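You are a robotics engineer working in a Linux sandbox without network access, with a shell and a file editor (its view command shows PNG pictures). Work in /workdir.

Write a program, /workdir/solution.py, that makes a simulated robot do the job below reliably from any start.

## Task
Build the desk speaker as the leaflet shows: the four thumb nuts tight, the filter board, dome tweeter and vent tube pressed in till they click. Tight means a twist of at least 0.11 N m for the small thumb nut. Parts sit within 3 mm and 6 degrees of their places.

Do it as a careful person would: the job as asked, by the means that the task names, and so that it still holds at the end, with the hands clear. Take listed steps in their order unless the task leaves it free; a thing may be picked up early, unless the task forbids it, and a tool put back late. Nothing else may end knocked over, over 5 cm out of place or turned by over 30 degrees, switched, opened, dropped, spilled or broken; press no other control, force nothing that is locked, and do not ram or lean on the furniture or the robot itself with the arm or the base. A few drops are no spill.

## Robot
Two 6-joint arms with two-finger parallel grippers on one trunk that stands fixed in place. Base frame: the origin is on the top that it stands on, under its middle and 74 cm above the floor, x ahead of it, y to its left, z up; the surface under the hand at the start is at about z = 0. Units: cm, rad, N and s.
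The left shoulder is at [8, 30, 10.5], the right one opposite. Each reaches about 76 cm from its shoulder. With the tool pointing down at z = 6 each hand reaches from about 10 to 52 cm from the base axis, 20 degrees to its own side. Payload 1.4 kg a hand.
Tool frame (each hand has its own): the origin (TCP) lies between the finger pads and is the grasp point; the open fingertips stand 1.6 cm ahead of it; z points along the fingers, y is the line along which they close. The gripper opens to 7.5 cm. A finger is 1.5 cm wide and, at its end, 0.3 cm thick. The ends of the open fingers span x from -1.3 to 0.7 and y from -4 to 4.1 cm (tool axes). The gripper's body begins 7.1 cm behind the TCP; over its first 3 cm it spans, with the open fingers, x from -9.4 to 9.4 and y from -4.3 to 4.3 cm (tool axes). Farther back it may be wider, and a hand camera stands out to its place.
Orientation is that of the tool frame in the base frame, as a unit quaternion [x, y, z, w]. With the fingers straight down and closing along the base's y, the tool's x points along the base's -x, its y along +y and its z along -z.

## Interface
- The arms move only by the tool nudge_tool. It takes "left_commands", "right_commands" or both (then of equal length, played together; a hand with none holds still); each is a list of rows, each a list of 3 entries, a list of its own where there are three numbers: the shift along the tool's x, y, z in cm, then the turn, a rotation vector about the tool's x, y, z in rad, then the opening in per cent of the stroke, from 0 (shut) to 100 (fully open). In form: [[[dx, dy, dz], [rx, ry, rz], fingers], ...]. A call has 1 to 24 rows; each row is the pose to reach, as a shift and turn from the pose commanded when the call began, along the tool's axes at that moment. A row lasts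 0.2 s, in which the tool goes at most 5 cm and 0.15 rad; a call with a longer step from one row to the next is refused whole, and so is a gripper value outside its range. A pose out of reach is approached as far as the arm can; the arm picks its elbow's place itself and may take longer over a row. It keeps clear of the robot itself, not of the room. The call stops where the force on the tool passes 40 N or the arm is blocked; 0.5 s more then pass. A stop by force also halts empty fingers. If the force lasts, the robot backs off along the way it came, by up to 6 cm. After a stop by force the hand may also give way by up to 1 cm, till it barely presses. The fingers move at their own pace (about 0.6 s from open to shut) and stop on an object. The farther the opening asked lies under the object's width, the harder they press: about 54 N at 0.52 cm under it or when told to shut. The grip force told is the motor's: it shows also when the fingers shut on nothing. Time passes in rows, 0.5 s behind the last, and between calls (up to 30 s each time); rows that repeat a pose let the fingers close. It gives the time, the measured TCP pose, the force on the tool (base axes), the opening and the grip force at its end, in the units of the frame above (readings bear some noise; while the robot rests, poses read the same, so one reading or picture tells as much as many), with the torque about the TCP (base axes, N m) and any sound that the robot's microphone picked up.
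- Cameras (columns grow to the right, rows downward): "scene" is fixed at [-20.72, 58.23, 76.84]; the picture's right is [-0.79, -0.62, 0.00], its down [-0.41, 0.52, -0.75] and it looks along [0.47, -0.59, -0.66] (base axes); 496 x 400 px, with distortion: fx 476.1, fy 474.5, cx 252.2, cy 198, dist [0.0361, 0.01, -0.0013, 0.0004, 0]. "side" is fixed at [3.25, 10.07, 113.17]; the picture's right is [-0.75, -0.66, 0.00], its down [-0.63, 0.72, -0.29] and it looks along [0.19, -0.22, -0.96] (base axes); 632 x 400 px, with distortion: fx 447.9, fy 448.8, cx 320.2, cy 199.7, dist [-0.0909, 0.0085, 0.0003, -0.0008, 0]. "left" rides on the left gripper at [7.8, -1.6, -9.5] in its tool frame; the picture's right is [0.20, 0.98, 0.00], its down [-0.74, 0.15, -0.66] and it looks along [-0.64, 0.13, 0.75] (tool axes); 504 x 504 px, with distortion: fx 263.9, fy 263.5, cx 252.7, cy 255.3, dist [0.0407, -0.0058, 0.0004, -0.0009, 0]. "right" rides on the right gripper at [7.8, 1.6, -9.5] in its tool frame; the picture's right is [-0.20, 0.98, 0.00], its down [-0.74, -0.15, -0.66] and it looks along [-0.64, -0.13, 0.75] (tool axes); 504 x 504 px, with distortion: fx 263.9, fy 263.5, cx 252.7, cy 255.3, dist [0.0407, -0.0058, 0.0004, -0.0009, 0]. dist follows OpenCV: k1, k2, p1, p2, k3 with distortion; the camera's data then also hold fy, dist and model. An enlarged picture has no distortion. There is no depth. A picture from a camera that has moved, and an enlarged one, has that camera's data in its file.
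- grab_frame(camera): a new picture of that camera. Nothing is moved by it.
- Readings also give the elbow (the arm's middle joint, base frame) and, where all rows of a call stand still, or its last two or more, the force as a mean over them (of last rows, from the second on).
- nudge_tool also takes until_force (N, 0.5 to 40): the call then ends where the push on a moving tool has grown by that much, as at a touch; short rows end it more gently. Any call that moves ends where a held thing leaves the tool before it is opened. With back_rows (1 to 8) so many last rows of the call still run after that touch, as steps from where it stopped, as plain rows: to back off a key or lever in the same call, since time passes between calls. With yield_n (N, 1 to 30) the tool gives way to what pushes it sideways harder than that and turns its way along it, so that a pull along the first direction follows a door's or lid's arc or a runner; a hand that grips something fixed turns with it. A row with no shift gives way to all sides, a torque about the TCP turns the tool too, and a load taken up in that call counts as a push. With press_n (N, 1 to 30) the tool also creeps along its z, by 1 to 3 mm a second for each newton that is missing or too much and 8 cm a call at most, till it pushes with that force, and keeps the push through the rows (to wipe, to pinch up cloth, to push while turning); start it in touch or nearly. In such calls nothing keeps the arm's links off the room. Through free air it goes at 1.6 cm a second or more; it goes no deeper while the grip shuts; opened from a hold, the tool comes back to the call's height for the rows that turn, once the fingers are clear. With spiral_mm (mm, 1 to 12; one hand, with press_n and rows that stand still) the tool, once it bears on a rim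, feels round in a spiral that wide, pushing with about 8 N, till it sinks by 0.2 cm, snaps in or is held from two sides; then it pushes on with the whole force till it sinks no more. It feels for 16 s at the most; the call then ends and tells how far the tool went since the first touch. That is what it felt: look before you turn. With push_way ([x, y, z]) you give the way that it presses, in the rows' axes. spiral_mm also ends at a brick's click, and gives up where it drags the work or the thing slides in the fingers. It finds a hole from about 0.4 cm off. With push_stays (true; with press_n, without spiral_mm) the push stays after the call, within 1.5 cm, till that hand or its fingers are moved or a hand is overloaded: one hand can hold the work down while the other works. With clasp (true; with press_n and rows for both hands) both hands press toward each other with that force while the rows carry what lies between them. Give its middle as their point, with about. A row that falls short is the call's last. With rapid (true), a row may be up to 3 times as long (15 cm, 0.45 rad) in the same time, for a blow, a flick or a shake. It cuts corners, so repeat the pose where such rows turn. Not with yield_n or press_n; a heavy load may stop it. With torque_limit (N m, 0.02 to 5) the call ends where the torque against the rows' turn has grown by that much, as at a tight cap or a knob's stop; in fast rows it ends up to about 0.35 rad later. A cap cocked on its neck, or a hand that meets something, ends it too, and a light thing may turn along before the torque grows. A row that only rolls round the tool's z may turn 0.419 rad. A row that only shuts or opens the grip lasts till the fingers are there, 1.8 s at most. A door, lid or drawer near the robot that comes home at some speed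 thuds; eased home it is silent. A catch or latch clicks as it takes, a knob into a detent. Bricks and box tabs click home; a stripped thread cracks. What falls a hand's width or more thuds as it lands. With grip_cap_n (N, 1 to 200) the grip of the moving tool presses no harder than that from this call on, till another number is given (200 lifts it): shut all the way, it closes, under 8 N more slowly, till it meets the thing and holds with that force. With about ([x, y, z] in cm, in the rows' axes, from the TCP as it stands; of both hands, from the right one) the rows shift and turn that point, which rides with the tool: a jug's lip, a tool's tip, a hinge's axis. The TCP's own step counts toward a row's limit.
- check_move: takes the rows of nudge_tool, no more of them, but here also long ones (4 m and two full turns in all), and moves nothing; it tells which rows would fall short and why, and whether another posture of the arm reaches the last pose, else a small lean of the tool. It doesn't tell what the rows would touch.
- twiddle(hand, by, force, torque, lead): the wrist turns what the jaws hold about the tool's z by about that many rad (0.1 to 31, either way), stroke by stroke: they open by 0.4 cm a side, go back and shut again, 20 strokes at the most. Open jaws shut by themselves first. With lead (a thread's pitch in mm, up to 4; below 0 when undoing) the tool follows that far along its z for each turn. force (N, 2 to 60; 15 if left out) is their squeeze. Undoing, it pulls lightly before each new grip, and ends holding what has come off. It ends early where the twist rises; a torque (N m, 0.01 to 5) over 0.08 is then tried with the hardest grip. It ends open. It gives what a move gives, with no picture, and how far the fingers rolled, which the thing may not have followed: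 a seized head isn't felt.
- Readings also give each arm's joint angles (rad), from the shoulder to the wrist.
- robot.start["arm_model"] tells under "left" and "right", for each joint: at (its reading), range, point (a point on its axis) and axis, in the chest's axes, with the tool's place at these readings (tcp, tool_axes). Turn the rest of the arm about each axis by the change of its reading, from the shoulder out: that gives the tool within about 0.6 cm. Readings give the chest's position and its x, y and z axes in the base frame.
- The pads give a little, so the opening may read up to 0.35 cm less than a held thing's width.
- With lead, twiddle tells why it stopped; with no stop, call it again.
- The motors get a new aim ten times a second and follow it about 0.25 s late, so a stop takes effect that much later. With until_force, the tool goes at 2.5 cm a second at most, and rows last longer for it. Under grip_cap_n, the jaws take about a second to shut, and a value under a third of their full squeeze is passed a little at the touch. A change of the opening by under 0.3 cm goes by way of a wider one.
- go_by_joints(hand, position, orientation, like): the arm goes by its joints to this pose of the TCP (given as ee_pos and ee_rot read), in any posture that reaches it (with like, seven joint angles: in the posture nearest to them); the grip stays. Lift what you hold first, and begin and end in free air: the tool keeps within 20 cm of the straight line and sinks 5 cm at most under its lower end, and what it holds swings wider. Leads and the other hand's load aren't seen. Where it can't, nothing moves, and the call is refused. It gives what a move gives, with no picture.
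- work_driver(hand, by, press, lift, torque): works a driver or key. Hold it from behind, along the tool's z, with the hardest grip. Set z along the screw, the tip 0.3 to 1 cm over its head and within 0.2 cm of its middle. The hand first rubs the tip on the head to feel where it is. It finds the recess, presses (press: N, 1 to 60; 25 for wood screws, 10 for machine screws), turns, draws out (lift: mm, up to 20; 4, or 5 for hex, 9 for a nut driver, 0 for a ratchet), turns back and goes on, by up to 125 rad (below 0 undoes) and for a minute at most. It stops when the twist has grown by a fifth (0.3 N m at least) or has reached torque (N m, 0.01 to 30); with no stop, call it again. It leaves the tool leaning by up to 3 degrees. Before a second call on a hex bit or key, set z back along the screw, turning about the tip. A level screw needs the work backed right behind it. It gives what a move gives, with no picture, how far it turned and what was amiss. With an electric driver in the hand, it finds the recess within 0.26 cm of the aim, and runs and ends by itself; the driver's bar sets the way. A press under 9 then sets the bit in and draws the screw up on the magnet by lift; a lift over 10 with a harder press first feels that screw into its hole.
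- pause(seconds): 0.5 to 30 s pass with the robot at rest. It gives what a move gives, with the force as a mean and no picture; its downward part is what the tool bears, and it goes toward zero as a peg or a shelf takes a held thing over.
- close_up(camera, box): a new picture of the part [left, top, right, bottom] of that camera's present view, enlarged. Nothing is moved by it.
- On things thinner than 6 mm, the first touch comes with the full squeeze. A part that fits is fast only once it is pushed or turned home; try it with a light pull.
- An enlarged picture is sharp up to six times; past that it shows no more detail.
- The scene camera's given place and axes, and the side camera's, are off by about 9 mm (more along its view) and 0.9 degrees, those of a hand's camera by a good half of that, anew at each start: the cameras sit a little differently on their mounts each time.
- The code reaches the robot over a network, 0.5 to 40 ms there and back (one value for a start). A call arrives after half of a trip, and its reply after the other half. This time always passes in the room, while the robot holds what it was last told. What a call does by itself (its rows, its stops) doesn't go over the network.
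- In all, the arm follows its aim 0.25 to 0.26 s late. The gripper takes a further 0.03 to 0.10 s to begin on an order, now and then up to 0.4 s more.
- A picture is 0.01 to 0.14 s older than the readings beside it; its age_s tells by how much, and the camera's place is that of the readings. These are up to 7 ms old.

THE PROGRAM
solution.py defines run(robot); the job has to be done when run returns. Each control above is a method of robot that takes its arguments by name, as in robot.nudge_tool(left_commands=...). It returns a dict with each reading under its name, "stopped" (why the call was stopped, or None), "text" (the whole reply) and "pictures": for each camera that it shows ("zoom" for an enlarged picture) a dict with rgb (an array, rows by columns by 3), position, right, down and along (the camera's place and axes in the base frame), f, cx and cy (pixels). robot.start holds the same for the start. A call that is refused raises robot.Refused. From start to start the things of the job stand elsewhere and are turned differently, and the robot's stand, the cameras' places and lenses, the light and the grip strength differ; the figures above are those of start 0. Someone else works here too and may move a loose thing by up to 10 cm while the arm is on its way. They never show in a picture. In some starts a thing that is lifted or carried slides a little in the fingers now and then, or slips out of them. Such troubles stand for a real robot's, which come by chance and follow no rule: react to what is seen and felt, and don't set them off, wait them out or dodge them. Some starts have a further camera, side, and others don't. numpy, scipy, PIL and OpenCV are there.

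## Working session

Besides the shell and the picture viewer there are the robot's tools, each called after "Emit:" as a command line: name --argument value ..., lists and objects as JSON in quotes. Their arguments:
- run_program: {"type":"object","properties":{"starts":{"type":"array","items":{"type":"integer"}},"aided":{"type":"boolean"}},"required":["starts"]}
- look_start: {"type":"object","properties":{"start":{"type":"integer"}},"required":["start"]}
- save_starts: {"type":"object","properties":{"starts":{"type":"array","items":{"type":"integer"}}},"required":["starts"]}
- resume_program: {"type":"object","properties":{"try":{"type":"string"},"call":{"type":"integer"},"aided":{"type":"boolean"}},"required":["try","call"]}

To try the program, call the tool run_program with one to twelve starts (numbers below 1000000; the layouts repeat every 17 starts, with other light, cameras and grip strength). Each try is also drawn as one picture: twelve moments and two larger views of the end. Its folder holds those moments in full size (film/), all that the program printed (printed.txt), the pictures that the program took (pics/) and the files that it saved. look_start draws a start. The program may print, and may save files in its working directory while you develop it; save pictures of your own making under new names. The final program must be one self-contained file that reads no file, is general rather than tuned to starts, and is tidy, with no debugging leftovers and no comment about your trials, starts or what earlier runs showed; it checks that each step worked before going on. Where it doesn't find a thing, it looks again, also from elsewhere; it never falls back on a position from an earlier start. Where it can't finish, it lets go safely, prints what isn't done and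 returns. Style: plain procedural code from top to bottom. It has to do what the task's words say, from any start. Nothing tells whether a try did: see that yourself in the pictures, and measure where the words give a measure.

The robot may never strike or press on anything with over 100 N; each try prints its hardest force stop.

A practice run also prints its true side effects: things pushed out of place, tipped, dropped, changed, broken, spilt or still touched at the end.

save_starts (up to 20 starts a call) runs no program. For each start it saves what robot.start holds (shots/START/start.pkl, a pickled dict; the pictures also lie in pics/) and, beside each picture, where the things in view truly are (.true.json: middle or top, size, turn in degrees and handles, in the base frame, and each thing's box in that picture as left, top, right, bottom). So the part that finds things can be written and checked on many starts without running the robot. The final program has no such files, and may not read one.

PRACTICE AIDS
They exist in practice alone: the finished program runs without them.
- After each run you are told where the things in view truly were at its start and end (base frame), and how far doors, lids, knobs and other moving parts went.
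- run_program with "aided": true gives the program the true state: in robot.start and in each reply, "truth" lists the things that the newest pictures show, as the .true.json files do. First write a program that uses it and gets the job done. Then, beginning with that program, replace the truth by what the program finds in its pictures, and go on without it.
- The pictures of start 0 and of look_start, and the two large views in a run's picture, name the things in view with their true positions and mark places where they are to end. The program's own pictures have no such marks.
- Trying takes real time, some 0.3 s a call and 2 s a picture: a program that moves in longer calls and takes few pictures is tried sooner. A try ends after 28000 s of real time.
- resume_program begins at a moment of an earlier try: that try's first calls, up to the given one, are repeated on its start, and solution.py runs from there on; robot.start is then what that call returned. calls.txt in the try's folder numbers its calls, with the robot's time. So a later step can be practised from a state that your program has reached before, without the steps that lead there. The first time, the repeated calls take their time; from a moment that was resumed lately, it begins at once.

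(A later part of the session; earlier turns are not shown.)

```bash
cd /workdir; cat src/0head.py src/1arm.py src/2shapes.py src/3est.py
```

```text
"""Builds the desk speaker: finds the parts with the hand cameras, then fits them in the leaflet's order."""
from itertools import islice

import cv2
import numpy as np
from scipy.ndimage import gaussian_filter1d, median_filter, minimum_filter1d
from scipy.spatial import ConvexHull
from scipy.spatial.transform import Rotation

W = {}  # All that is known of the robot and the bench during a run.


# ---------------------------------------------------------------- poses

def rx(a):
    return np.array([[1, 0, 0], [0, np.cos(a), -np.sin(a)], [0, np.sin(a), np.cos(a)]])


def ry(a):
    return np.array([[np.cos(a), 0, np.sin(a)], [0, 1, 0], [-np.sin(a), 0, np.cos(a)]])


def rz(a):
    return np.array([[np.cos(a), -np.sin(a), 0], [np.sin(a), np.cos(a), 0], [0, 0, 1]])


def pose(R, p=0):
    T = np.eye(4)
    T[:3, :3], T[:3, 3] = R, p
    return T


def at(x, y, z, yaw=0):
    return pose(rz(yaw), (x, y, z))


def inv(T):
    return pose(T[:3, :3].T, -T[:3, :3].T @ T[:3, 3])


def apply(T, points):
    return np.asarray(points) @ T[:3, :3].T + T[:3, 3]


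def twist(x):
    return pose(cv2.Rodrigues(np.array(x[3:], float))[0], x[:3])


def untwist(T):
    return np.r_[T[:3, 3], Rotation.from_matrix(T[:3, :3]).as_rotvec()]


def adjoint(T):
    R, (x, y, z) = T[:3, :3], T[:3, 3]
    A = np.zeros((6, 6))
    A[:3, :3], A[3:, 3:], A[:3, 3:] = R, R, np.array([[0, -z, y], [z, 0, -x], [-y, x, 0]]) @ R
    return A


def upright(T, z):
    return at(T[0, 3], T[1, 3], z, np.arctan2(T[1, 0] - T[0, 1], T[0, 0] + T[1, 1]))
# ---------------------------------------------------------------- the arms

HANDS = ("left", "right")
BASE = {"left": np.array([6.0, 30.0, 10.5]), "right": np.array([6.0, -30.0, 10.5])}
SIGN = {"left": np.array([-1.0, 1, 1, 1, 1, 1]), "right": np.array([1.0, 1, 1, 1, -1, -1])}
LOW = np.array([-2.583, -1.536, 0.5, -1.536, 0.035, -2.059])
HIGH = np.array([3.019, 2.059, 3.054, 1.536, 3.107, 2.059])
LINKS = np.array([(0, 0, 0), (2, 0, 0), (0, 0, 26.405), (24.5, 0, 6.0), (0, 0, -7.4), (0, 0, 0)])
AXES = np.eye(3)[[2, 1, 1, 1, 0, 2]]
ZERO = np.array([0, 0, 1, 1, 1, 0]) * np.pi / 2
DOWN = np.diag([-1.0, 1.0, -1.0])
FLANGE = pose(DOWN, (-4.4, 0, -16.63))


def chain(hand, q, errors=None):
    """Frames of the arm's foot, of its six joints and of the tool, each shifted and turned by its error."""
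    steps = [pose(turn(angle), link) for turn, angle, link in zip((rz, ry, ry, ry, rx, rz), SIGN[hand] * (q - ZERO), LINKS)]
    frames = [np.eye(4)]
    for k, step in enumerate([at(*BASE[hand]), *steps, FLANGE]):
        frames.append(frames[-1] @ step if errors is None else frames[-1] @ step @ twist(errors[k]))
    return np.array(frames[1:])


def joint_angles(hand, T):
    """Angles that bring the tool of a faultless arm to a pose; out of reach the elbow comes out straight."""
    wrist = T @ inv(FLANGE)
    x, y, z = wrist[:3, 3] - BASE[hand]
    yaw = np.arctan2(y, x)
    M = rz(-yaw) @ wrist[:3, :3]
    pitch = np.arctan2(M[0, 2], M[2, 2])
    out, up = np.hypot(x, y) - 2 + 7.4 * np.sin(pitch), z + 7.4 * np.cos(pitch)
    upper, fore = 26.405, np.hypot(24.5, 6.0)
    bend = np.arccos(np.clip((out ** 2 + up ** 2 - upper ** 2 - fore ** 2) / (2 * upper * fore), -1, 1))
    shoulder = np.arctan2(out, up) - np.arctan2(fore * np.sin(bend), upper + fore * np.cos(bend))
    elbow = bend + np.arctan2(6.0, 24.5)
    turns = [yaw, shoulder, elbow - np.pi / 2, pitch + np.pi / 2 - shoulder - elbow, -np.arcsin(np.clip(M[1, 2], -1, 1)), np.arctan2(M[1, 0], M[1, 1])]
    return SIGN[hand] * turns + ZERO


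def joint_room(q):
    return min((q - LOW).min(), (HIGH - q).min())


def camera_mount(hand):
    s = 1 if hand == "left" else -1
    axes = np.array([[0.2025 * s, -0.7385, -0.6431], [0.9792, 0.1528 * s, 0.1329 * s], [0, -0.6567, 0.7542]])
    return twist(untwist(pose(axes, (7.8, -1.62 * s, -9.48))))
# ---------------------------------------------------------------- shapes

# Colours as (lightness, red - green, blue - green) of the logarithms, with their spreads.
COLOURS = {
    "mat": ((-0.07, -0.205, -0.18), (0.3, 0.033, 0.033)),
    "oak": ((0.1, 0.21, -0.5), (0.45, 0.08, 0.12)),
    "walnut": ((-0.45, 0.28, -0.28), (0.42, 0.09, 0.09)),
    "pale": ((0.25, 0.19, -0.34), (0.38, 0.06, 0.08)),
    "ply": ((0.35, 0.13, -0.21), (0.38, 0.065, 0.085)),
    "black": ((-0.65, -0.01, -0.02), (0.4, 0.05, 0.055)),
    "hole": ((-1.1, 0.3, -0.35), (0.5, 0.2, 0.22)),
    "grey": ((0.1, -0.01, 0.01), (0.3, 0.035, 0.035)),
    "slate": ((-0.35, -0.04, -0.01), (0.42, 0.045, 0.055)),
    "green": ((-0.48, -0.5, -0.32), (0.3, 0.14, 0.09)),
    "blue": ((-0.2, -0.42, 0.48), (0.3, 0.12, 0.14)),
    "copper": ((-0.5, 0.46, -0.72), (0.42, 0.14, 0.35)),
    "yellow": ((0.0, 0.15, -0.82), (0.3, 0.06, 0.14)),
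    "brass": ((-0.3, 0.18, -1.0), (0.45, 0.1, 0.22)),
    "steel": ((0.15, 0.0, -0.03), (0.38, 0.05, 0.07)),
}
COLOUR_NAMES = list(COLOURS)
SIDES = (-1, 1)
CORNERS = [(a, b) for a in SIDES for b in SIDES]


def solid(points, colour, hole=False):
    """A convex piece; a hole is cut out of the pieces listed before it."""
    points = np.array(points, float)
    hull = ConvexHull(points)
    planes = hull.equations
    face, k = np.nonzero(hull.neighbors > np.arange(len(planes))[:, None])
    other = hull.neighbors[face, k]
    bent = np.sum(planes[face, :3] * planes[other, :3], 1) < 0.9999
    face, k, other = face[bent], k[bent], other[bent]
    return dict(points=points, ends=np.c_[hull.simplices[face, (k + 1) % 3], hull.simplices[face, (k + 2) % 3]],
                faces=np.stack([planes[face, :3], planes[other, :3]], 1), colour=COLOUR_NAMES.index(colour), hole=hole,
                planes=planes[np.unique(np.round(planes, 4) + 0.0, axis=0, return_index=True)[1]])


def box(xs, ys, zs, colour):
    return solid([(x, y, z) for x in xs for y in ys for z in zs], colour)


def circle(radius):
    sides = 32 if radius > 0.77 else 16
    angles = np.arange(sides) * 2 * np.pi / sides
    return np.c_[np.cos(angles), np.sin(angles)] * (1 + np.pi ** 2 / sides ** 2 / 3)


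def lathe(x, y, profile, colour, hole=False):
    """A round piece from its (radius, height) profile."""
    ring = circle(max(r for r, z in profile))
    return solid([(x + r * c, y + r * s, z) for r, z in profile for c, s in ring], colour, hole)


def bore(x, y, radius, zs, colour):
    return lathe(x, y, [(radius, z) for z in zs], colour, True)


def shape(*solids, turned=False):
    first = np.cumsum([0] + [len(s["points"]) for s in solids])
    points = np.vstack([s["points"] for s in solids])
    middle = (points.min(0) + points.max(0)) / 2
    return dict(points=points, ends=np.vstack([s["ends"] + n for s, n in zip(solids, first)]),
                faces=np.vstack([s["faces"] for s in solids]), planes=np.vstack([s["planes"] for s in solids]).astype(np.float32),
                starts=np.cumsum([0] + [len(s["planes"]) for s in solids])[:-1],
                colour=np.array([s["colour"] for s in solids]), hole=np.array([s["hole"] for s in solids]),
                lids=np.concatenate([s["hole"] & (np.abs(s["planes"][:, 2]) > 0.999) for s in solids]),
                turned=turned, middle=middle, radius=np.linalg.norm(points - middle, axis=1).max())


def cabinet_shape():
    pieces = [box((-11.5, 11.5), (-7, 7), (0, 1.2), "oak"), lathe(-4.6, 0, [(0.52, 1.2), (0.52, 2.4), (0.32, 3.2)], "pale")]
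    for k in SIDES:
        pieces += [box((-9.1, 9.1), (7 * k, 5.8 * k), (1.2, 7.2), "oak"), box((11.5 * k, 10.3 * k), (-4.6, 4.6), (1.2, 7.2), "oak"),
                   box((6.2 + 2.02 * k, 6.2 + 2.35 * k), (-3.15, 3.15), (1.2, 1.58), "hole"),
                   box((4.18, 8.22), (2.82 * k, 3.15 * k), (1.2, 1.58), "hole")]
    for a, b in CORNERS:
        pieces += [box((11.5 * a, 9.1 * a), (7 * b, 4.6 * b), (1.2, 7.2), "walnut"), bore(10.3 * a, 5.8 * b, 0.41, (5.3, 7.2), "hole"),
                   box((1.8 + 0.48 * a, 1.8 + 1.08 * a), (5.2 * b, 5.8 * b), (1.2, 6.95), "pale")]
    return shape(*pieces)


def brace_pieces(z):
    windows = [[(x, 2.6 * k + 1.52 * c, z + 2.6 + 1.52 * s) for x in (-0.45, 0.45) for c, s in circle(1.52)] for k in SIDES]
    return [box((-0.45, 0.45), (-5.75, 5.75), (z, z + 5.9), "ply")] + [solid(window, "ply", True) for window in windows]


def gripper_shape(hand, gap):
    half, side = gap / 2, 1 if hand == "right" else -1
    pieces = [box((0.68, -4), (side * (-half - 2.5), side * (3.3 - half)), (-6.2, -6.65), "black"),
              box((-0.6, -9.4), (-4.2, 4.2), (-7.1, -14), "black")]
    for k in SIDES:
        tip, knee, root = ([(x, k * (half + y), z) for x in (0.68, back) for y in (inner, outer)] for z, back, inner, outer in FINGER)
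        pieces += [solid(tip + knee, "black"), solid(knee + root, "black"),
                   box((0.68, -6.6), (k * (half + 0.52), k * (half + 2.5)), (-5.09, -5.9), "black")]
    return shape(*pieces)


# Sections of a finger: tool z, its back edge, and its inner and outer face beyond half the opening.
FINGER = ((1.6, -0.4, -0.045, 0.33), (-0.87, -2.69, 0.107, 0.736), (-5.09, -6.6, 0.368, 2.495))
HOLDER = [box((-2.5, -0.54), (-7.5, 7.5), (0, 1.75), "pale"), box((0.54, 8.5), (-7.5, 7.5), (0, 1.75), "pale"),
          box((-0.54, 0.54), (-7.5, 7.5), (0, 0.6), "pale")] + [bore(6, 1.8 * n, 0.42, (0.6, 1.75), "hole") for n in (-3, -1, 1, 3)]
SHAPES = {
    "mat": shape(box((-300, 300), (-300, 300), (-1, 0), "mat")),
    "cabinet": cabinet_shape(),
    "baffle": shape(box((-11.5, 11.5), (-7, 7), (0, 1.2), "oak"), bore(-4.6, 0, 4.04, (0, 1.2), "oak"),
                    bore(6.2, 2.7, 1.72, (0, 1.2), "oak"), bore(6.2, -3.4, 1.52, (0, 1.2), "oak"),
                    *[bore(10.3 * a, 5.8 * b, 0.42, (0, 1.2), "hole") for a, b in CORNERS],
                    *[lathe(-4.6 + 3.32 * a, 3.32 * b, [(0.225, 1.2), (0.225, 2.6)], "steel") for a, b in CORNERS]),
    "holder": shape(*HOLDER, *brace_pieces(0.6)),
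    "empty holder": shape(*HOLDER),
    "brace": shape(*brace_pieces(0)),
    "driver": shape(lathe(0, 0, [(3, 0), (3, 2)], "black"), lathe(0, 0, [(2.5, 2), (3.9, 3.62)], "black"),
                    lathe(0, 0, [(5.5, 3.62), (5.5, 4.02)], "black"), lathe(0, 0, [(1.1, 2.8), (3.245, 4.02)], "yellow", True),
                    lathe(0, 0, [(1.12, 2.8), (1.12, 5.6), (0.97, 6.15), (0.56, 6.57), (0.1, 6.72)], "copper"), turned=True),
    "board": shape(box((-2, 2), (-2.8, 2.8), (0, 0.6), "green"), box((-1.39, 1.39), (-2.29, -0.9), (0.6, 2.6), "blue"),
                   lathe(0, 1.1, [(1.4, 0.6), (1.4, 0.8)], "black"), lathe(0, 1.1, [(1.26, 0.8), (1.26, 2.4)], "copper"),
                   lathe(0, 1.1, [(1.4, 2.4), (1.4, 2.6)], "black")),
    "ring": shape(lathe(0, 0, [(2.6, 0), (2.7, 0.1), (2.7, 2.1), (2.6, 2.2)], "grey"), bore(0, 0, 0.6, (0, 2.2), "slate"), turned=True),
    "tweeter": shape(lathe(0, 0, [(1.7, 0), (1.7, 1.8)], "black"), lathe(0, 0, [(2.6, 1.8), (2.6, 2.6), (2.5, 2.7)], "black"),
                     lathe(0, 0, [(1.2, 2.1), (2, 2.7)], "black", True), lathe(0, 0, [(1.08, 2.1), (0.78, 2.35), (0.3, 2.5)], "slate"), turned=True),
    "tube": shape(lathe(0, 0, [(1.5, 0), (1.5, 3.6)], "slate"), lathe(0, 0, [(2, 3.6), (2, 4.4), (1.9, 4.5)], "slate"),
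                  lathe(0, 0, [(1.26, 3.98), (1.59, 4.5)], "slate", True), bore(0, 0, 1.26, (0, 4.03), "slate"), turned=True),
    "nut": shape(lathe(0, 0, [(0.555, 0), (0.555, 0.52)], "brass"),
                 lathe(0, 0, [(0.82, 0.52), (0.886, 0.585), (0.886, 1.335), (0.82, 1.4)], "brass"), bore(0, 0, 0.3, (0, 1.4), "brass"), turned=True),
    "dowel": shape(lathe(0, 0, [(0.285, 0), (0.39, 0.105), (0.39, 2.895), (0.285, 3)], "walnut"), turned=True),
}
# The leaflet's stand, from the middle of its front edge; it leans back.
LEAFLET = shape(solid([(x, y, z) for x, z in ((-0.5, 0), (11.5, 27), (14, 27), (20, 0)) for y in (-22, 22)], "steel"))
# The mast between the arms, and what rides on the frame of each joint.
MAST = shape(lathe(0, 0, [(4.5, 0), (4.5, 10)], "slate"), lathe(0, 0, [(2.5, 10), (2.5, 40)], "slate"))
LIMBS = (shape(box((-4, 4), (-10, 10), (-10.5, -9.5), "black"), lathe(0, 0, [(4.5, -9.5), (4.5, 4)], "black")),
         shape(box((-4, 4), (-4, 4), (-4, 30), "steel")), shape(box((-4, 28), (-3.5, 3.5), (-1, 9.5), "steel")),
         shape(box((-4, 4), (-4, 4), (-11, 3.5), "black")), shape(box((-4, 4), (-4, 4), (-5, 3), "black")))
# ---------------------------------------------------------------- one Kalman filter for the arms' faults and the things' poses

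ARM_STATES = 72
SLACK, OFFSET, SAG, PLAY, MOUNT = (np.arange(42 + 6 * k, 48 + 6 * k) for k in range(5))
SLACK_SPREAD = np.array([0.04] * 3 + [0.0018] * 3)
ARM_SPREAD = np.r_[[0.2] * 3, [0.012] * 3, np.tile([0.1] * 3 + [0.006] * 3, 6), SLACK_SPREAD,
                   [0.045] * 6, [0.01] * 6, [0.003] * 6, 0.3, 0.3, 0.6, [0.007] * 3]
FIT_NOISE = np.diag(np.square([0.012] * 3 + [0.0012] * 3))
LINK_MASSES = np.array([0, 0.6, 1.0, 0.6, 0.5, 0.9])


def true_chain(hand, q):
    """Where the arm's frames really are at these joint readings, and how their errors depend on the arm's states."""
    frames = chain(hand, q)
    centres = (frames[1:-1, :3, 3] + frames[2:, :3, 3]) / 2
    E = np.eye(48, ARM_STATES)
    for k, frame in enumerate(frames[1:-1]):
        lever, axis = LINK_MASSES[k:] @ (centres[k:] - frame[:3, 3]), frame[:3, :3] @ AXES[k]
        torque = (axis[1] * lever[0] - axis[0] * lever[1]) / 40
        E[6 * k + 9:6 * k + 12, [OFFSET[k], SAG[k], PLAY[k]]] = np.outer(AXES[k], (SIGN[hand][k], torque, W[hand]["play"][k]))
    return chain(hand, q, (E @ W["x"][W[hand]["states"]]).reshape(8, 6)), E


def true_tool(hand, q):
    """Where the tool really is at these joint readings, and how that depends on the state."""
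    frames, E = true_chain(hand, q)
    back, J = inv(frames[-1]), np.zeros((6, len(W["x"])))
    J[:, W[hand]["states"]] = np.hstack([adjoint(back @ frame) for frame in frames]) @ E
    return frames[-1], J


def readings_for(hand, T):
    """The joint readings at which the tool really is at this pose."""
    aim = T
    for _ in range(4):
        q = joint_angles(hand, aim) - W["x"][W[hand]["states"][OFFSET]]
        aim = aim @ inv(true_chain(hand, q)[0][-1]) @ T
    return q


def placed(thing):
    """Pose of a hand, camera or thing in the base frame, and how that depends on the state."""
    if thing is None:
        return np.eye(4), np.zeros((6, len(W["x"])))
    if "q" in thing:
        return true_tool(thing["hand"], thing["q"])
    (T, J), slot = placed(thing["on"]), thing["slot"]
    offset = thing["T"] @ twist(W["x"][slot])
    J = adjoint(inv(offset)) @ J
    J[:, slot] += np.eye(6)
    return T @ offset, J


def where(thing):
    return placed(thing)[0]


def relative(viewer, thing):
    """Pose of a thing as seen from another, how that depends on the state, and its covariance."""
    (V, by_viewer), (T, by_thing) = placed(viewer), placed(thing)
    J = by_thing - adjoint(inv(T) @ V) @ by_viewer
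    return inv(V) @ T, J, J @ W["P"] @ J.T + FIT_NOISE


def put(thing, on, T, spread):
    """Forgets a thing's pose and starts from this one, given in the frame of what it is on."""
    if "slot" not in thing:
        thing["slot"] = np.arange(6) + len(W["x"])
        W["x"], W["P"] = np.pad(W["x"], (0, 6)), np.pad(W["P"], (0, 6))
    slot = thing["slot"]
    W["x"][slot], W["P"][slot], W["P"][:, slot] = 0, 0, 0
    thing.update(on=on, T=T)
    loosen(thing, spread)


def loosen(thing, spread):
    W["P"][np.ix_(thing["slot"], thing["slot"])] += np.diag(np.square(spread)) if np.ndim(spread) == 1 else spread


def fuse(camera, thing, T, information):
    """Iterated update with a fitted pose and the information of its edges."""
    x, P = W["x"], W["P"]
    for _ in range(3):
        expected, J, S = relative(camera, thing)
        W["x"] = x + P @ J.T @ np.linalg.solve(S, untwist(inv(expected) @ T) + J @ (W["x"] - x))
    P = P - P @ J.T @ np.linalg.solve(np.eye(6) + information @ S, information) @ J @ P
    W["P"] = (P + P.T) / 2


def read_arms(reply):
    for hand in HANDS:
        arm = W[hand]
        q = np.delete(np.array(reply[hand + "_joint angles"], float), 2)
        frames = chain(hand, q)
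        J = np.array([np.cross(s * frame[:3, :3] @ axis, frames[-1, :3, 3] - frame[:3, 3]) for frame, axis, s in zip(frames[1:], AXES, SIGN[hand])])
        q = q + J @ np.linalg.solve(J.T @ J + 100 * np.eye(3), reply[hand + "_ee_pos"] - frames[-1, :3, 3])
        moved, slack = q - arm.get("q", q), arm["states"][SLACK]
        kept = np.exp(-np.linalg.norm(moved) / 0.4)
        W["x"][slack] *= kept
        W["P"][slack] *= kept
        W["P"][:, slack] *= kept
        W["P"][slack, slack] += (1 - kept ** 2) * SLACK_SPREAD ** 2
        gap = reply[hand + "_finger_gap"]
        arm.update(q=q, play=np.clip(arm["play"] + moved * SIGN[hand] / 0.004, -1, 1), gap=gap)
        if abs(gap - arm.get("drawn", -1)) > 0.01:
            arm.update(shape=gripper_shape(hand, gap), drawn=gap)


def begin(robot):
    W.clear()
    W.update(robot=robot, x=np.zeros(2 * ARM_STATES), P=np.diag(np.tile(ARM_SPREAD, 2) ** 2), rng=np.random.default_rng(0),
             working=None, clicked=False, disturbed=False, views=[], unseen=np.ones(len(CELLS)), cameras={})
    for k, hand in enumerate(HANDS):
        W[hand] = dict(hand=hand, kind="gripper", states=np.arange(ARM_STATES) + k * ARM_STATES, play=np.zeros(6), opening=7.5, load=None)
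        W["cameras"][hand] = dict(name=hand, on=W[hand], T=camera_mount(hand), slot=W[hand]["states"][MOUNT])
    for name, picture in robot.start["pictures"].items():
        if name not in HANDS:
            W["cameras"][name] = dict(name=name)
            axes = np.array([picture["right"], picture["down"], picture["along"]]).T
            put(W["cameras"][name], None, twist(untwist(pose(axes, picture["position"]))), [0.6, 0.6, 1.2, 0.012, 0.012, 0.012])
        W["cameras"][name].update(balance=np.array([4.8, 0, 0]), trust=1e-4, focal=picture["f"], centre=(picture["cx"], picture["cy"]),
                                  size=np.array(picture["rgb"].shape[1::-1]))
    W["things"] = [dict(kind=kind, shape=SHAPES[kind], state="missing", failed=[]) for kind in PARTS]
    call("pause", seconds=0.5)
    for hand in HANDS:
        W[hand]["aimed"] = chain(hand, W[hand]["q"])[-1]
```

```bash
cd /workdir; cat src/6move.py src/7survey.py
```

```text
# ---------------------------------------------------------------- moving without hitting anything

STROKE = 7.5
SHAKE = np.array([0.014, 0.02, -0.018, 0.018, 0.014, 0.014])
# How far the tool sweeps, in cm, for one rad of each joint.
SWEEP = np.array([45, 45, 35, 22, 18, 12])
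# Lift of the forearm and fold of the arm, in rad, that a path may take to get over things.
DETOURS = [(0, 0), (0.1, 0.06), (0.2, 0.12), (0.1, 0.3), (0.35, 0.2), (0.25, 0.45), (0.55, 0.35), (0.4, 0.7), (0.75, 0.6)]


def call(name, **arguments):
    reply = getattr(W["robot"], name)(**arguments)
    if "left_ee_pos" in reply:
        read_arms(reply)
    heard = str(reply.get("heard"))
    if "snap" in heard or "pop" in heard:
        W["clicked"] = "pop" not in heard
    note_call(name, arguments, reply)  #DEV
    return reply


def hand_points(hand, gap):
    """Points on the fingers, the gripper's body and its camera, each with the room that it needs."""
    points, sections = [], np.array(FINGER)
    for z in (1.6, 1.1, 0.5, -0.2, -0.9, -1.8, -2.8, -3.9, -5.1, -6.6):
        back, inner, outer = (np.interp(-z, -sections[:, 0], column) for column in sections.T[1:])
        points += [(x, k * (gap / 2 + y), z, 0.17 - 0.06 * z) for x in np.linspace(0.68, back, 2 + int(0.7 - back))
                   for y in (inner, outer) for k in SIDES]
    points += [(x, y, z, 0.8) for x in np.linspace(-9.4, 5, 8) for y in (-4.2, -1.4, 1.4, 4.2) for z in (-7.1, -12) if x < 0 or abs(y) < 2 or z < -8]
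    housing = apply(camera_mount(hand), [(x, y, z) for x in (-2.2, 0, 2.2) for y in (-2.2, 0, 2.2) for z in (0, -2.5)])
    return np.vstack([points, np.c_[housing, np.full(len(housing), 0.8)]])


def edge_points(body, T, room):
    """Points along the edges of a body, thinned out, each with the room that it needs."""
    a, b = body["points"][body["ends"][:, 0]], body["points"][body["ends"][:, 1]]
    points = np.vstack([a + (b - a) * share for share in np.linspace(0, 1, 16)])
    points = points[np.unique(np.round(points / min(1.5, body["radius"] / 3)), axis=0, return_index=True)[1]]
    return np.c_[apply(T, points), np.full(len(points), room)]


def arm_points(frames):
    """Balls along the upper arm, the forearm and the wrist."""
    balls = [(2, (0, 0, 15)), (3, (0, 0, 0)), (3, (4, 0, 6)), (3, (14, 0, 6)), (4, (0, 0, 0)), (5, (0, 0, 0)), (6, (0, 0, -4))]
    return np.array([(*apply(frames[k], point), 5.0) for k, point in balls])


def obstacles(hand, skip=None, arms=True):
    """What a hand has to keep clear of; without arms, the other arm is taken to be out of the way."""
    other = HANDS[hand == "left"]
    bodies = W["fixtures"] + limbs(hand)[:1] + (limbs(other) + [(W[other]["shape"], where(W[other]))] if arms else limbs(other)[:1])
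    return bodies + [(thing["shape"], where(thing)) for thing in known() if thing is not skip and thing is not W[hand]["load"]]


def on_grid(field, points):
    cell = np.clip(np.round(points[:, :2] - CELLS[0, :2]).astype(int), 0, (len(GRID_X) - 1, len(GRID_Y) - 1))
    return field.reshape(len(GRID_X), -1)[cell[:, 0], cell[:, 1]]


def distances(points, bodies, limit=7.0):
    """From each point to the nearest body or tall obstacle."""
    nearest = np.minimum(limit, np.maximum(on_grid(W["to tall"], points), points[:, 2] - on_grid(W["tall"], points)))
    for body, T in bodies:
        local = (points[:, :3] - T[:3, 3]) @ T[:3, :3]
        near = np.nonzero(np.linalg.norm(local - body["middle"], axis=1) < body["radius"] + limit)[0]
        if len(near):
            d = local[near].astype(np.float32) @ body["planes"][:, :3].T + np.where(body["lids"], -1e3, body["planes"][:, 3])
            d = np.maximum.reduceat(d, body["starts"], axis=1)
            for h in np.nonzero(body["hole"])[0]:
                d[:, :h] = np.maximum(d[:, :h], -d[:, h:h + 1])
            nearest[near] = np.minimum(nearest[near], d[:, ~body["hole"]].min(1))
    return nearest


def clearance(hand, qs, points, bodies, tools=None, floors=0.0):
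    """For each posture, how much more room than it needs the arm has; points ride with the tool."""
    chains = [true_chain(hand, q)[0] for q in qs]
    tools = [frames[-1] for frames in chains] if tools is None else tools
    riding = np.vstack([np.c_[apply(T, points[:, :3]), points[:, 3]] for T in tools])
    balls = np.vstack([arm_points(frames) for frames in chains])
    rooms = [(distances(p, bodies, limit) - p[:, 3]).reshape(len(qs), -1).min(1) for p, limit in ((riding, 3.0), (balls, 7.0))]
    return np.min(rooms + [(p[:, 2] - p[:, 3]).reshape(len(qs), -1).min(1) - floors for p in (riding, balls)], 0)


def riding_points(hand):
    arm = W[hand]
    points = hand_points(hand, max(arm["gap"], arm["opening"]))
    return np.vstack([points, edge_points(arm["load"]["shape"], relative(arm, arm["load"])[0], 0.2)]) if arm["load"] else points


def filled(corners):
    """Joint readings, close together, along straight legs from corner to corner."""
    return np.vstack([np.linspace(a, b, 2 + int(np.abs(b - a) @ SWEEP / 2.5)) for a, b in zip(corners, corners[1:])])


def is_free(trip, *corners):
    """Whether a path keeps its distance from everything; less is asked near the trip's ends."""
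    path = filled(corners)
    apart = np.abs(path[:, None] - trip["ends"]) @ SWEEP
    needed, floors = np.minimum(1.0, (trip["rooms"] + 0.12 * apart).min(1)), np.minimum(4.0, (trip["lows"] + 0.15 * apart).min(1))
    return all(np.all(clearance(trip["hand"], path[k::4], trip["points"], trip["bodies"], None, floors[k::4]) >= needed[k::4])
               for k in (2, 0, 1, 3) if k < len(path))


def explore(trip):
    """Grows trees of free legs from both ends of a trip until they meet. Returns the corners, or None."""
    trees, rng = [[[q]] for q in trip["ends"]], W["rng"]
    for n in range(900):
        own, other = trees[n % 2], trees[1 - n % 2]
        target = posture(trip["hand"], *rng.uniform((-2.2, 16, 8, -0.2, -1.9), (2.2, 44, 34, 0.9, 1.9)))
        if n % 3:
            target = own[rng.integers(len(own))][-1] + rng.normal(0, 5 / SWEEP)
        near = min(own, key=lambda way: np.abs(way[-1] - target) @ SWEEP)
        q = np.clip(near[-1] + (target - near[-1]) * min(1, 30 / (np.abs(target - near[-1]) @ SWEEP)), *trip["limits"])
        if (chain(trip["hand"], q)[-1, 2, 2] < -0.2 or n % 3) and is_free(trip, near[-1], q):
            own.append(near + [q])
            across = min(other, key=lambda way: np.abs(way[-1] - q) @ SWEEP)
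            if is_free(trip, q, across[-1]):
                return (own[-1] + across[::-1])[::1 - 2 * (n % 2)]
    return None


def route(hand, goal):
    """A clear path of joint readings from where the arm is to a goal, or None."""
    ends, points, bodies = np.array([W[hand]["q"], goal]), riding_points(hand), obstacles(hand)
    trip = dict(hand=hand, ends=ends, points=points, bodies=bodies, rooms=np.minimum(1.0, clearance(hand, ends, points, bodies)) - 0.15,
                lows=[max(0, apply(where(dict(hand=hand, q=q)), points[:, :3])[:, 2].min() - 2.5) for q in ends], limits=(LOW + 0.07, HIGH - 0.07))
    detours = [np.array([0, -fold, fold - lift, lift * 0.8, 0, 0]) for lift, fold in DETOURS]
    for pair in [(d, d) for d in detours] + [pair for d in detours[2:] for pair in ((d, detours[0]), (detours[0], d))]:
        corners = [ends[0], *np.clip(ends + pair, *trip["limits"]), goal]
        if is_free(trip, *corners):
            return filled(corners)
    corners = explore(trip)
    note("explore", corners and len(corners))  #DEV
    if corners is None:
        return None
    kept = [0]
    while kept[-1] < len(corners) - 1:
        kept.append(next(k for k in range(len(corners) - 1, kept[-1], -1) if k == kept[-1] + 1 or is_free(trip, corners[kept[-1]], corners[k])))
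    return filled([corners[k] for k in kept])


def between(A, B, count):
    way = untwist(inv(A) @ B)
    return [A @ twist(way * (k + 1) / count) for k in range(count)]


def nudge(hand, poses, openings=None, **options):
    """Commands the tool, as the arm reads it, through these poses, and keeps track of where the command has got to."""
    arm, steps, fingers, scale = W[hand], [], [], 3 if "rapid" in options else 1
    for before, T, opening in zip([arm["aimed"]] + poses, poses, openings or [arm["opening"]] * len(poses)):
        way = untwist(inv(before) @ T) / scale
        steps += between(before, T, 1 + int(max(np.linalg.norm(way[:3]) / 4.8, np.linalg.norm(way[3:]) / 0.145)))
        fingers += [min(100.0, 100 * opening / STROKE)] * (len(steps) - len(fingers))
        arm["opening"] = opening
    for first in range(0, len(steps), 24):
        start, part = arm["aimed"], steps[first:first + 24]
        rows = [[row[:3].tolist(), row[3:].tolist(), f] for row, f in zip((untwist(inv(start) @ T) for T in part), fingers[first:])]
        reply = call("nudge_tool", **{hand + "_commands": rows}, **options)
        here, arm["aimed"] = chain(hand, arm["q"])[-1], part[-1]
        reply["whole"] = not reply["stopped"] and "out of reach" not in reply["text"]
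        if "row's line" in reply["text"]:
            passed = [start] + [T for a, b in zip([start] + part, part) for T in between(a, b, 12)]
            arm["aimed"] = min(passed, key=lambda T: np.linalg.norm(T[:3, 3] - here[:3, 3]))
        elif not reply["whole"]:
            arm["aimed"] = here
        if not reply["whole"]:
            break
    return reply


def follow(hand, path):
    """Runs along a path, easing in and out. False if the arm was stopped."""
    tools = [chain(hand, q)[-1] for q in path]
    pace = (3.4, 0.11) if W[hand]["load"] else (4.2, 0.125)
    steps = [untwist(inv(a) @ b) for a, b in zip(tools, tools[1:])]
    marks = np.r_[0, np.cumsum([max(np.linalg.norm(s[:3]) / pace[0], np.linalg.norm(s[3:]) / pace[1], 1e-6) for s in steps])]
    for part in np.array_split(np.linspace(0, marks[-1], 601), 1 + int(marks[-1] / 21.5)):
        count = 3 + int(part[-1] - part[0])
        speed = np.minimum(1, np.minimum(np.arange(count) + 1, count - np.arange(count)) / 2)
        along = part[0] + (part[-1] - part[0]) * np.cumsum(speed) / speed.sum()
        qs = np.array([np.interp(along, marks, column) for column in path.T]).T
        if not nudge(hand, [chain(hand, q)[-1] for q in qs])["whole"]:
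            return False
    return True


def travel(hand, goal):
    """Takes the arm through free air to these joint readings."""
    if joint_room(goal) < 0:
        return False
    for _ in range(2):
        path = route(hand, goal)
        note("travel", hand, goal, "no route" if path is None else len(path))  #DEV
        if path is None:
            return False
        if follow(hand, path):
            return True
    return False


def as_read(hand, T):
    return chain(hand, readings_for(hand, T))[-1]


def line(hand, T, step, most=24):
    """Poses on the straight way to where the tool really is at T, so many cm apart."""
    start, end = W[hand]["aimed"], as_read(hand, T)
    way = untwist(inv(start) @ end)
    return between(start, end, min(most, 1 + int(max(np.linalg.norm(way[:3]) / step, np.linalg.norm(way[3:]) / 0.06))))


def shift(hand, T, step=1.2, **options):
    return nudge(hand, line(hand, T, step), **options)


def land(hand, T, step=1.2):
    """Goes to a pose in free air and shakes off the joints' friction there; what is left over is the arm's sag."""
    q = readings_for(hand, T)
    nudge(hand, line(hand, T, step, 14) + [chain(hand, q + SHAKE * share)[-1] for share in (1, -0.9, 0.75, -0.6, 0.45, -0.3, 0.15, 0)])
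    W[hand]["aimed"] = chain(hand, W[hand]["q"])[-1]


def rise(hand, height, step=1.2):
    """Lifts the tool straight up, as far as the arm's reach allows."""
    T = where(W[hand])
    while height > 0.3 and joint_room(readings_for(hand, at(0, 0, height) @ T)) < 0:
        height -= 0.3
    return shift(hand, at(0, 0, height) @ T, step)


def set_fingers(hand, opening, **options):
    W[hand]["opening"] = min(opening, STROKE)
    return nudge(hand, [W[hand]["aimed"]] * 2, **options)


def posture(hand, turn, reach, height, tilt, roll=0.0):
    """Joint readings for the tool at a turn about the shoulder, a reach from it and a height, tilted outward."""
    T = at(*BASE[hand][:2], 0, turn) @ pose(ry(-tilt) @ rz(roll) @ DOWN, (reach, 0, height))
    return joint_angles(hand, T) - W["x"][W[hand]["states"][OFFSET]]


def park(hand):
    """Lifts an arm out of the other's way."""
    outward = 1 if hand == "left" else -1
    for turn, reach in ((0.7, 30), (0.35, 30), (0, 30), (0, 36), (-0.2, 36), (-0.5, 36)):
        q = posture(hand, outward * turn, reach, 26, 0.6)
        if clearance(hand, [q], riding_points(hand), obstacles(hand))[0] > 1.5 and travel(hand, q):
            return


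def use(hand):
    """Clears the way for a hand."""
    if W["working"] not in (None, hand):
        park(W["working"])
    W["working"] = hand
# ---------------------------------------------------------------- getting to know the arms and the bench

# Reach, height, tilt and roll of the tool when its camera scans the bench.
LOOKOUTS = [(30, 22, 0.4, 0), (24, 15, 0.05, 0), (36, 24, 0.5, 0), (46, 21, 0.55, 0), (17, 14, 0, 0)]
LOOKOUTS += [(reach, height, tilt, k * roll) for reach, height, tilt, roll in ((30, 15, 0.08, 1.9), (40, 18, 0.25, 1.3), (32, 20, 0.3, 0.9)) for k in SIDES]


def lookouts(hand, worth, points, done):
    """Clear postures for looking, best first by the worth of the points that come into view."""
    lens, found = dict(focal=264.0, centre=252.0), []
    for turn in np.arange(-1.8, 1.81, 0.3):
        for lookout in LOOKOUTS:
            q = posture(hand, turn, *lookout)
            if joint_room(q) > 0.03 and all(np.abs(q - other).max() > 0.5 for other in done):
                seen = apply(inv(where(dict(W["cameras"][hand], on=dict(hand=hand, q=q)))), points)
                u, v = project(lens, seen).T
                shown = (seen[:, 2] > 5) & (u > 20) & (u < 484) & (v > 20) & (v < np.interp(np.abs(u - 270), (60, 110, 190), (330, 250, 310)))
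                gain = worth[shown] @ np.interp(264 / np.linalg.norm(seen[shown], axis=1), (2.5, 6), (0, 1))
                found.append((gain / (1 + 0.08 * np.abs(q - W[hand]["q"]).sum()), q))
    body, bodies = riding_points(hand), obstacles(hand, arms=False)
    for gain, q in sorted(found, key=lambda entry: -entry[0]):
        under = apply(chain(hand, q)[-1], body[:, :3])
        if on_grid(W["sighted"] | (np.abs(CELLS[:, 1]) < 36) & (CELLS[:, 0] < 45), under).mean() > 0.6 and clearance(hand, [q], body, bodies)[0] > 1.8:
            yield gain, q


def scan(hand, worth, points, done):
    """Goes to the best lookout that can be reached and takes in what is seen from there."""
    use(hand)
    for gain, q in islice(lookouts(hand, worth, points, done), 12):
        if gain > 0.5 and travel(hand, q):
            note("scan", hand, gain)  #DEV
            done.append(q)
            observe(snap(hand))
            return True
    return False


def find_fingers(hand):
    """Learns how the camera sits on its mount from the fingers in its picture."""
    for opening in (7.4, 2.5):
        set_fingers(hand, opening)
        tips = [(x, y * (opening / 2 + 1.5), z) for x, z in ((0.7, 3), (0.7, -4), (-4, -3)) for y in SIDES]
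        sight(snap(hand, apply(where(W[hand]), tips)), W[hand], 0.3)


def overlook():
    """Checks the big things with the fixed cameras."""
    for name in W["cameras"]:
        if name not in HANDS:
            observe(snap(name), LANDMARKS)


def calibrate():
    """Finds the big things, and learns each arm's faults by looking at them from several postures."""
    overlook()
    for hand in HANDS:
        view = snap(hand)
        note_bench(view, unexplained(view))
    for hand in HANDS:
        travel(hand, posture(hand, 0, 28, 14, 0.05))
        land(hand, where(W[hand]))
        find_fingers(hand)
        park(hand)
    for hand in HANDS:
        done = []
        for _ in range(3):
            marks = [thing for thing in known("loose") if thing["kind"] in LANDMARKS]
            points = np.vstack([around(thing, 0) for thing in marks] or [CELLS[::50]])
            scan(hand, np.ones(len(points)), points, done)
    use(None)
    overlook()


def survey(wanted, scans=16):
    """Scans the bench where it has been seen least, until wanted() holds."""
    apart = np.array([np.linalg.norm(CELLS - BASE[hand], axis=1) for hand in HANDS])
    done = {hand: [] for hand in HANDS}
    for _ in range(scans):
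        if wanted():
            break
        near_mat = cv2.dilate(W["bare"].reshape(len(GRID_X), -1).astype(np.uint8), np.ones((7, 7))).ravel() > 0
        worth = W["unseen"] * (apart.min(0) < 80) * (apart.min(0) > 14) * np.where(near_mat, 1, 0.25 * ~W["sighted"]) * (W["to tall"].ravel() > 0)
        offers = [(gain * (1.3 if hand == W["working"] else 1), hand) for hand in HANDS
                  for gain, _ in islice(lookouts(hand, 5 * worth[::5], CELLS[::5], done[hand]), 1)]
        if not offers or not scan(max(offers)[1], 5 * worth[::5], CELLS[::5], done[max(offers)[1]]):
            break
    return wanted()
```

```bash
cd /workdir; cat src/8plan.py src/9hold.py
```

```text
# ---------------------------------------------------------------- choosing a hand and a grip

# Grips on an upright part: x, y and height of the fingertips, turn of the closing line from the part's y, width, opening.
GRIPS = {
    "board": [(0, 0.105, 1.2, 0, 4.79, 6.0), (0, 1.1, 1.2, np.pi / 2, 2.8, 3.9), (0, -1.6, 1.2, np.pi / 2, 2.78, 3.9)],
    "ring": [(0, 0, 0.7, 0, 5.4, 6.6)],
    "brace": [(0, 0, 4.0, np.pi / 2, 0.9, 2.4)],
    "dowel": [(0, 0, 2.0, 0, 0.78, 2.4)],
    "baffle": [(1.93, 1.63, 0.1, 1.816, 5.75, 6.9), (2.0, -2.08, 0.1, 1.266, 6.15, 7.3), (6.2, -0.45, 0.1, 0, 3.3, 4.4),
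               (-4.6, 5.52, 0.1, 0, 3.06, 4.4), (-4.6, -5.52, 0.1, 0, 3.06, 4.4)],
    "driver": [(0, 0, 3.9, 0, 2.24, 3.4)],
    "nut": [(0, 0, 0.45, 0, 1.77, 3.0)],
    "tube": [(0, 0, 3.85, 0, 4.0, 5.2)],
    "tweeter": [(0, 0, 2.05, 0, 5.2, 6.4)],
}
TILTS = np.radians([0, 8, 16, 24, 32, 40, 48, 56, 64, -8, -16, -24, -32])
TURNS = 24


def grip_pose(grip, tilt, turn):
    """The tool's pose in the part's frame; it is tilted about its closing line, the camera's side down."""
    x, y, z, yaw = grip[:4]
    edge = np.clip(0.75 * tilt, -0.3, 0.55)
    z += max((0.68 - edge) * np.sin(tilt), (-0.4 - edge) * np.sin(tilt))
    return at(x, y, z, yaw + turn * 2 * np.pi / TURNS) @ pose(ry(-tilt) @ DOWN) @ at(-edge, 0, -1.6)


def grips_of(kind):
    """All ways to hold a part, as (grip, tilt, turn)."""
    turns = range(TURNS) if kind == "driver" or not SYMMETRY[kind] else (0, TURNS // 2)
    return [(grip, tilt, turn) for grip in GRIPS[kind] for tilt in TILTS for turn in turns]


def rough_readings(hand, T):
    return joint_angles(hand, T) - W["x"][W[hand]["states"][OFFSET]]


def strain(hand, tools):
    """How awkward it is for an arm to take these poses; None where it can't."""
    total = 0
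    for T in tools:
        q = rough_readings(hand, T)
        if joint_room(q) < 0.035:
            return None
        rooms = np.minimum(q - LOW, HIGH - q)
        total += np.sum(0.03 / rooms) + 0.15 * abs(q[5]) + 0.3 * abs(q[4] - np.pi / 2)
    return total / len(tools)


def backed(thing, T):
    """The tool drawn back from a grip until the fingertips are well above the thing."""
    rise = apply(where(thing), thing["shape"]["points"])[:, 2].max() + 1.5 - apply(T, (0, 0, 1.6))[2]
    return at(0, 0, 0.5 * rise) @ T @ at(0, 0, 0.5 * rise / T[2, 2])


def is_clear(hand, tools, opening, bodies):
    return clearance(hand, [rough_readings(hand, T) for T in tools], hand_points(hand, opening), bodies, tools).min() > 0


def hidden(hand, tool, body, T, bodies):
    """The share of a body that a hand's camera can't see from a pose of the tool."""
    back = inv(tool @ camera_mount(hand))
    points = apply(back, edge_points(body, T, 0)[:, :3])
    return np.mean(cast([(other, back @ B) for other, B in bodies], points / points[:, 2:])[0] < points[:, 2] - 0.5)


def distaste(thing, hand, grip, turn):
    """What speaks against a grip from the ones that have failed on this thing."""
    return sum(0.4 + (way[0] == grip) * max(0, np.cos((way[2] - turn) * 2 * np.pi / TURNS)) ** 4 for who, way in thing["failed"] if who == hand)


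def choose(thing, start, goal, height):
    """The easiest way for one hand to take a thing from a pose and lower it from a height to a goal, or None."""
    kind, offers, checked, best = thing["kind"], [], {}, None
    there = dict(thing, on=None, T=start @ inv(twist(W["x"][thing["slot"]])))
    step = TURNS // SYMMETRY[kind] if SYMMETRY[kind] else 1
    for hand in HANDS:
        ends = {}
        for way in grips_of(kind):
            G = grip_pose(*way)
            if (start @ G)[2, 2] < -0.3:
                ends[way, 0] = [start @ G, backed(there, start @ G)]
            if (goal @ G)[2, 2] < -0.3:
                ends[way, 1] = [goal @ G, at(0, 0, height) @ goal @ G]
        costs = {key: strain(hand, tools) for key, tools in ends.items()}
        for ((grip, tilt, turn), end), cost in costs.items():
            for other in range(turn % step, TURNS, step) if end == 0 and cost is not None else ():
                keys = ((grip, tilt, turn), 0), ((grip, tilt, other), 1)
                if costs.get(keys[1]) is not None:
                    total = cost + costs[keys[1]] + 1.5 * abs(tilt) + 0.4 * GRIPS[kind].index(grip) + 0.2 * (hand != W["working"])
                    offers.append((total + distaste(thing, hand, grip, turn), hand, [(key, ends[key]) for key in keys]))
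    around_it = {hand: obstacles(hand, thing, arms=False) for hand in HANDS}
    for total, hand, legs in sorted(offers, key=lambda offer: offer[0]):
        if best and total >= best["cost"]:
            break
        for key, (low, high) in legs:
            (grip, _, _), end = key
            if (hand, key) not in checked:
                tools = [low @ twist(untwist(inv(low) @ high) * share) for share in (0, 0.25, 0.6, 1)]
                clear = is_clear(hand, tools, grip[5] - 0.4 * end, around_it[hand] + [(thing["shape"], start)] * (1 - end))
                checked[hand, key] = np.inf if not clear else 0 if end else 3 * hidden(hand, high, thing["shape"], start, around_it[hand])
            total += checked[hand, key]
            if total == np.inf:
                break
        if total < (best["cost"] if best else np.inf):
            G = grip_pose(*legs[0][0][0])
            best = dict(hand=hand, grip=G, width=grip[4], opening=grip[5], goal=legs[1][1][0] @ inv(G), cost=total, way=legs[0][0][0])
    return best


def free_spots(thing):
    """Bare places on the mat with room for a thing, the handiest first."""
    radius = np.linalg.norm(thing["shape"]["points"][:, :2], axis=1).max()
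    radius = 7.5 if thing["kind"] == "baffle" else radius
    bare = cv2.morphologyEx(W["bare"].reshape(len(GRID_X), -1).astype(np.uint8), cv2.MORPH_CLOSE, np.ones((9, 9)))
    cells = CELLS[(cv2.distanceTransform(bare, cv2.DIST_L2, 5).ravel() > radius + 1) & np.all(CELLS[:, :2] % 3 == 0, 1)]
    room = distances(cells + (0, 0, 0.5), obstacles("left", thing, arms=False), radius + 5) - radius
    reach = np.array([np.linalg.norm(cells[:, :2] - BASE[hand][:2], axis=1) for hand in HANDS])
    own, far = (np.argmin([np.linalg.norm(where(t)[:3, 3] - BASE[hand]) for hand in HANDS]) for t in (thing, one("cabinet")))
    cost = np.maximum(np.abs(reach[own] - 32), 6) + np.maximum(np.abs(reach[far] - 32), 6) - 2 * room + 2 * np.maximum(18 - cells[:, 0], 0)
    return cells[room > 2][np.argsort(cost[room > 2])]


def has_room(thing, T, bodies):
    return distances(edge_points(thing["shape"], T, 0), bodies).min() > 1.2


def plan(thing, goal, height):
    """The next move toward a goal: straight there, or to a free spot from which the goal can be reached."""
    start = where(thing)
    way = choose(thing, start, goal, height)
    if way:
        return dict(way, final=True)
    yaws = np.arange(0, 2 * np.pi, np.pi / 6) if thing["kind"] in ("baffle", "board", "brace") else [0]
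    bodies = obstacles("left", thing, arms=False)
    stops = (at(x, y, 0, yaw) for x, y, _ in free_spots(thing)[:40] for yaw in yaws)
    for stop in islice((T for T in stops if has_room(thing, T, bodies)), 60):
        way = choose(thing, start, stop, 3)
        if way and choose(thing, stop, goal, height):
            return dict(way, final=False)
    return None
# ---------------------------------------------------------------- taking, carrying and putting down

def look(hand, thing, margin=1.0, shifts=(0,)):
    return sight(snap(hand, around(thing, margin)), thing, 0.4, shifts)


def find_again(hand, thing):
    """Looks round for a thing that isn't where it was: first from here, then from elsewhere."""
    if thing["state"] != "missing":
        lose(thing)
    observe(snap(hand))
    return survey(lambda: thing["state"] != "missing")


def settle(hand, T, point, near, tries=3):
    """Lands the tool at a pose, and again while a point that rides with it is farther off than that."""
    for _ in range(tries):
        land(hand, T)
        error = apply(T, point) - apply(where(W[hand]), point)
        note("settle", error, np.degrees(untwist(inv(where(W[hand])) @ T)[3:]))  #DEV
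        if np.linalg.norm(error * (1, 1, 0.7)) < near:
            break


def take(thing, way):
    """Picks a thing up in the planned way. False if it has moved or the grip failed."""
    hand, arm = way["hand"], W[way["hand"]]
    use(hand)
    arm["opening"], expected = way["opening"], where(thing)
    if not travel(hand, readings_for(hand, backed(thing, where(thing) @ way["grip"]))):
        thing["failed"].append((hand, way["way"]))
        return False
    seen = look(hand, thing, 2.0, (0.15, 0.8))
    if seen is None:
        observe(snap(hand), LANDMARKS)
    if seen is False or thing["state"] == "missing" or seen is None and (thing["kind"] in LANDMARKS or doubt(arm, thing) > 0.4):
        thing["failed"].append((hand, way["way"]))
        find_again(hand, thing)
        return False
    change = untwist(inv(expected) @ where(thing))
    if np.linalg.norm(change[:3]) > 2 or np.linalg.norm(change[3:]) > 0.15:
        return False
    if np.linalg.norm(change[:3]) > 0.5:
        shift(hand, backed(thing, where(thing) @ way["grip"]))
    land(hand, at(0, 0, 0.4) @ where(thing) @ way["grip"])
    if way["width"] < 2 or thing["kind"] == "baffle":
        look(hand, thing, margin=0.5)
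    settle(hand, where(thing) @ way["grip"], (0, 0, 1.2), 0.1)
    gap = set_fingers(hand, 0)[hand + "_finger_gap"]
    if not -0.45 < gap - way["width"] < 0.2:
        set_fingers(hand, way["opening"])
        shift(hand, backed(thing, where(thing) @ way["grip"]))
        loosen(thing, resting(where(thing), 0.5, 0.1, 0.1, 0.01))
        thing["failed"].append((hand, way["way"]))
        if not seen:
            find_again(hand, thing)
        return False
    thing["origin"] = where(thing)
    hold(hand, thing, way)
    rise(hand, 4, 1.0)
    return check_load(hand)


def hold(hand, thing, way):
    """Notes that the fingers have closed on a thing, which centres it between them and squares it to them."""
    arm = W[hand]
    off = untwist(relative(arm, thing)[0] @ way["grip"]) * (1, 0, 1, 0, 1, 0)
    A = adjoint(way["grip"])
    put(thing, arm, twist(off) @ inv(way["grip"]), A @ np.diag(np.square([0.08, 0.03, 0.08, 0.015, 0.03, 0.02])) @ A.T + 1e-6 * np.eye(6))
    thing.update(state="held", way=way)
    thing.pop("share", None)
    arm["load"] = thing


def check_load(hand, view=None):
    """Sees how the load sits in the fingers, where it may have slid. False if it is gone."""
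    arm, thing = W[hand], W[hand]["load"]
    if arm["gap"] < thing["way"]["width"] - 0.55:
        note("dropped", thing["kind"])  #DEV
        arm["load"] = None
        put(thing, None, where(thing), [1] * 6)
        lose(thing)
        return False
    view, A = view or snap(hand, around(thing, 0.8)), adjoint(inv(relative(arm, thing)[0]) @ at(0, 0, 1.2))
    creep, slide = (A @ np.diag(np.square([x, 0.01, x, 0.004, turn, 0.004])) @ A.T for x, turn in ((0.025, 0.008), (0.3, 0.12)))
    loosen(thing, creep)
    others, (T, _, cov) = scene_of(view, thing), relative(view["camera"], thing)
    fit = best_fit(view, thing, others, T, cov, 0.4, 30)
    if fit[0] < 0.85 * thing.get("share", 1):
        other = best_fit(view, thing, others, T, cov + slide, 0.5, 16)
        if other[0] > max(0.38, fit[0] + 0.12):
            note("SLID", thing["kind"], untwist(inv(T) @ other[1]))  #DEV
            loosen(thing, slide)
            fit = other
    if fit[0] > 0.27:
        accept(view, thing, fit, others)
    thing.setdefault("share", max(0.5, fit[0]))
    return True


def tool_for(hand, T):
    """The tool's pose that brings its load to a pose."""
    return T @ inv(relative(W[hand], W[hand]["load"])[0])


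def let_go(hand, height):
    """Opens the fingers and lifts the hand off its load."""
    thing = W[hand]["load"]
    set_fingers(hand, thing["way"]["opening"] - 0.4)
    put(thing, None, where(thing), [0.1] * 3 + [0.01] * 3)
    thing["state"], W[hand]["load"] = "loose", None
    rise(hand, height)


def set_down(hand, goal):
    """Stands the load on the bench."""
    thing = W[hand]["load"]
    if not travel(hand, readings_for(hand, tool_for(hand, at(0, 0, 3) @ goal))) or not check_load(hand):
        return False
    land(hand, tool_for(hand, at(0, 0, 0.6) @ goal))
    shift(hand, tool_for(hand, at(0, 0, -0.4) @ goal), 0.25)
    shift(hand, where(W[hand]))
    let_go(hand, 4)
    T = upright(where(thing), goal[2, 3])
    put(thing, None, T, resting(T, 0.25, 0.05, *((0.3, 0.03) if goal[2, 3] > 0.3 else ())))
    return True


def put_away(hand):
    """Stands a load that couldn't be fitted on a free spot, or else where it came from, so that it can be taken another way."""
    thing, bodies = W[hand]["load"], obstacles(hand)
    thing["failed"].append((hand, thing["way"]["way"]))
    stops = (at(x, y, 0, yaw) for x, y, _ in free_spots(thing)[:150] for yaw in np.arange(0, 2 * np.pi, np.pi / 4))
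    for stop in stops:
        tools = [tool_for(hand, at(0, 0, z) @ stop) for z in (0, 3)]
        if strain(hand, tools) and is_clear(hand, tools, thing["way"]["opening"], bodies) and has_room(thing, stop, bodies):
            if set_down(hand, stop) or not W[hand]["load"]:
                return True
            break
    return set_down(hand, thing["origin"]) or not W[hand]["load"]
```

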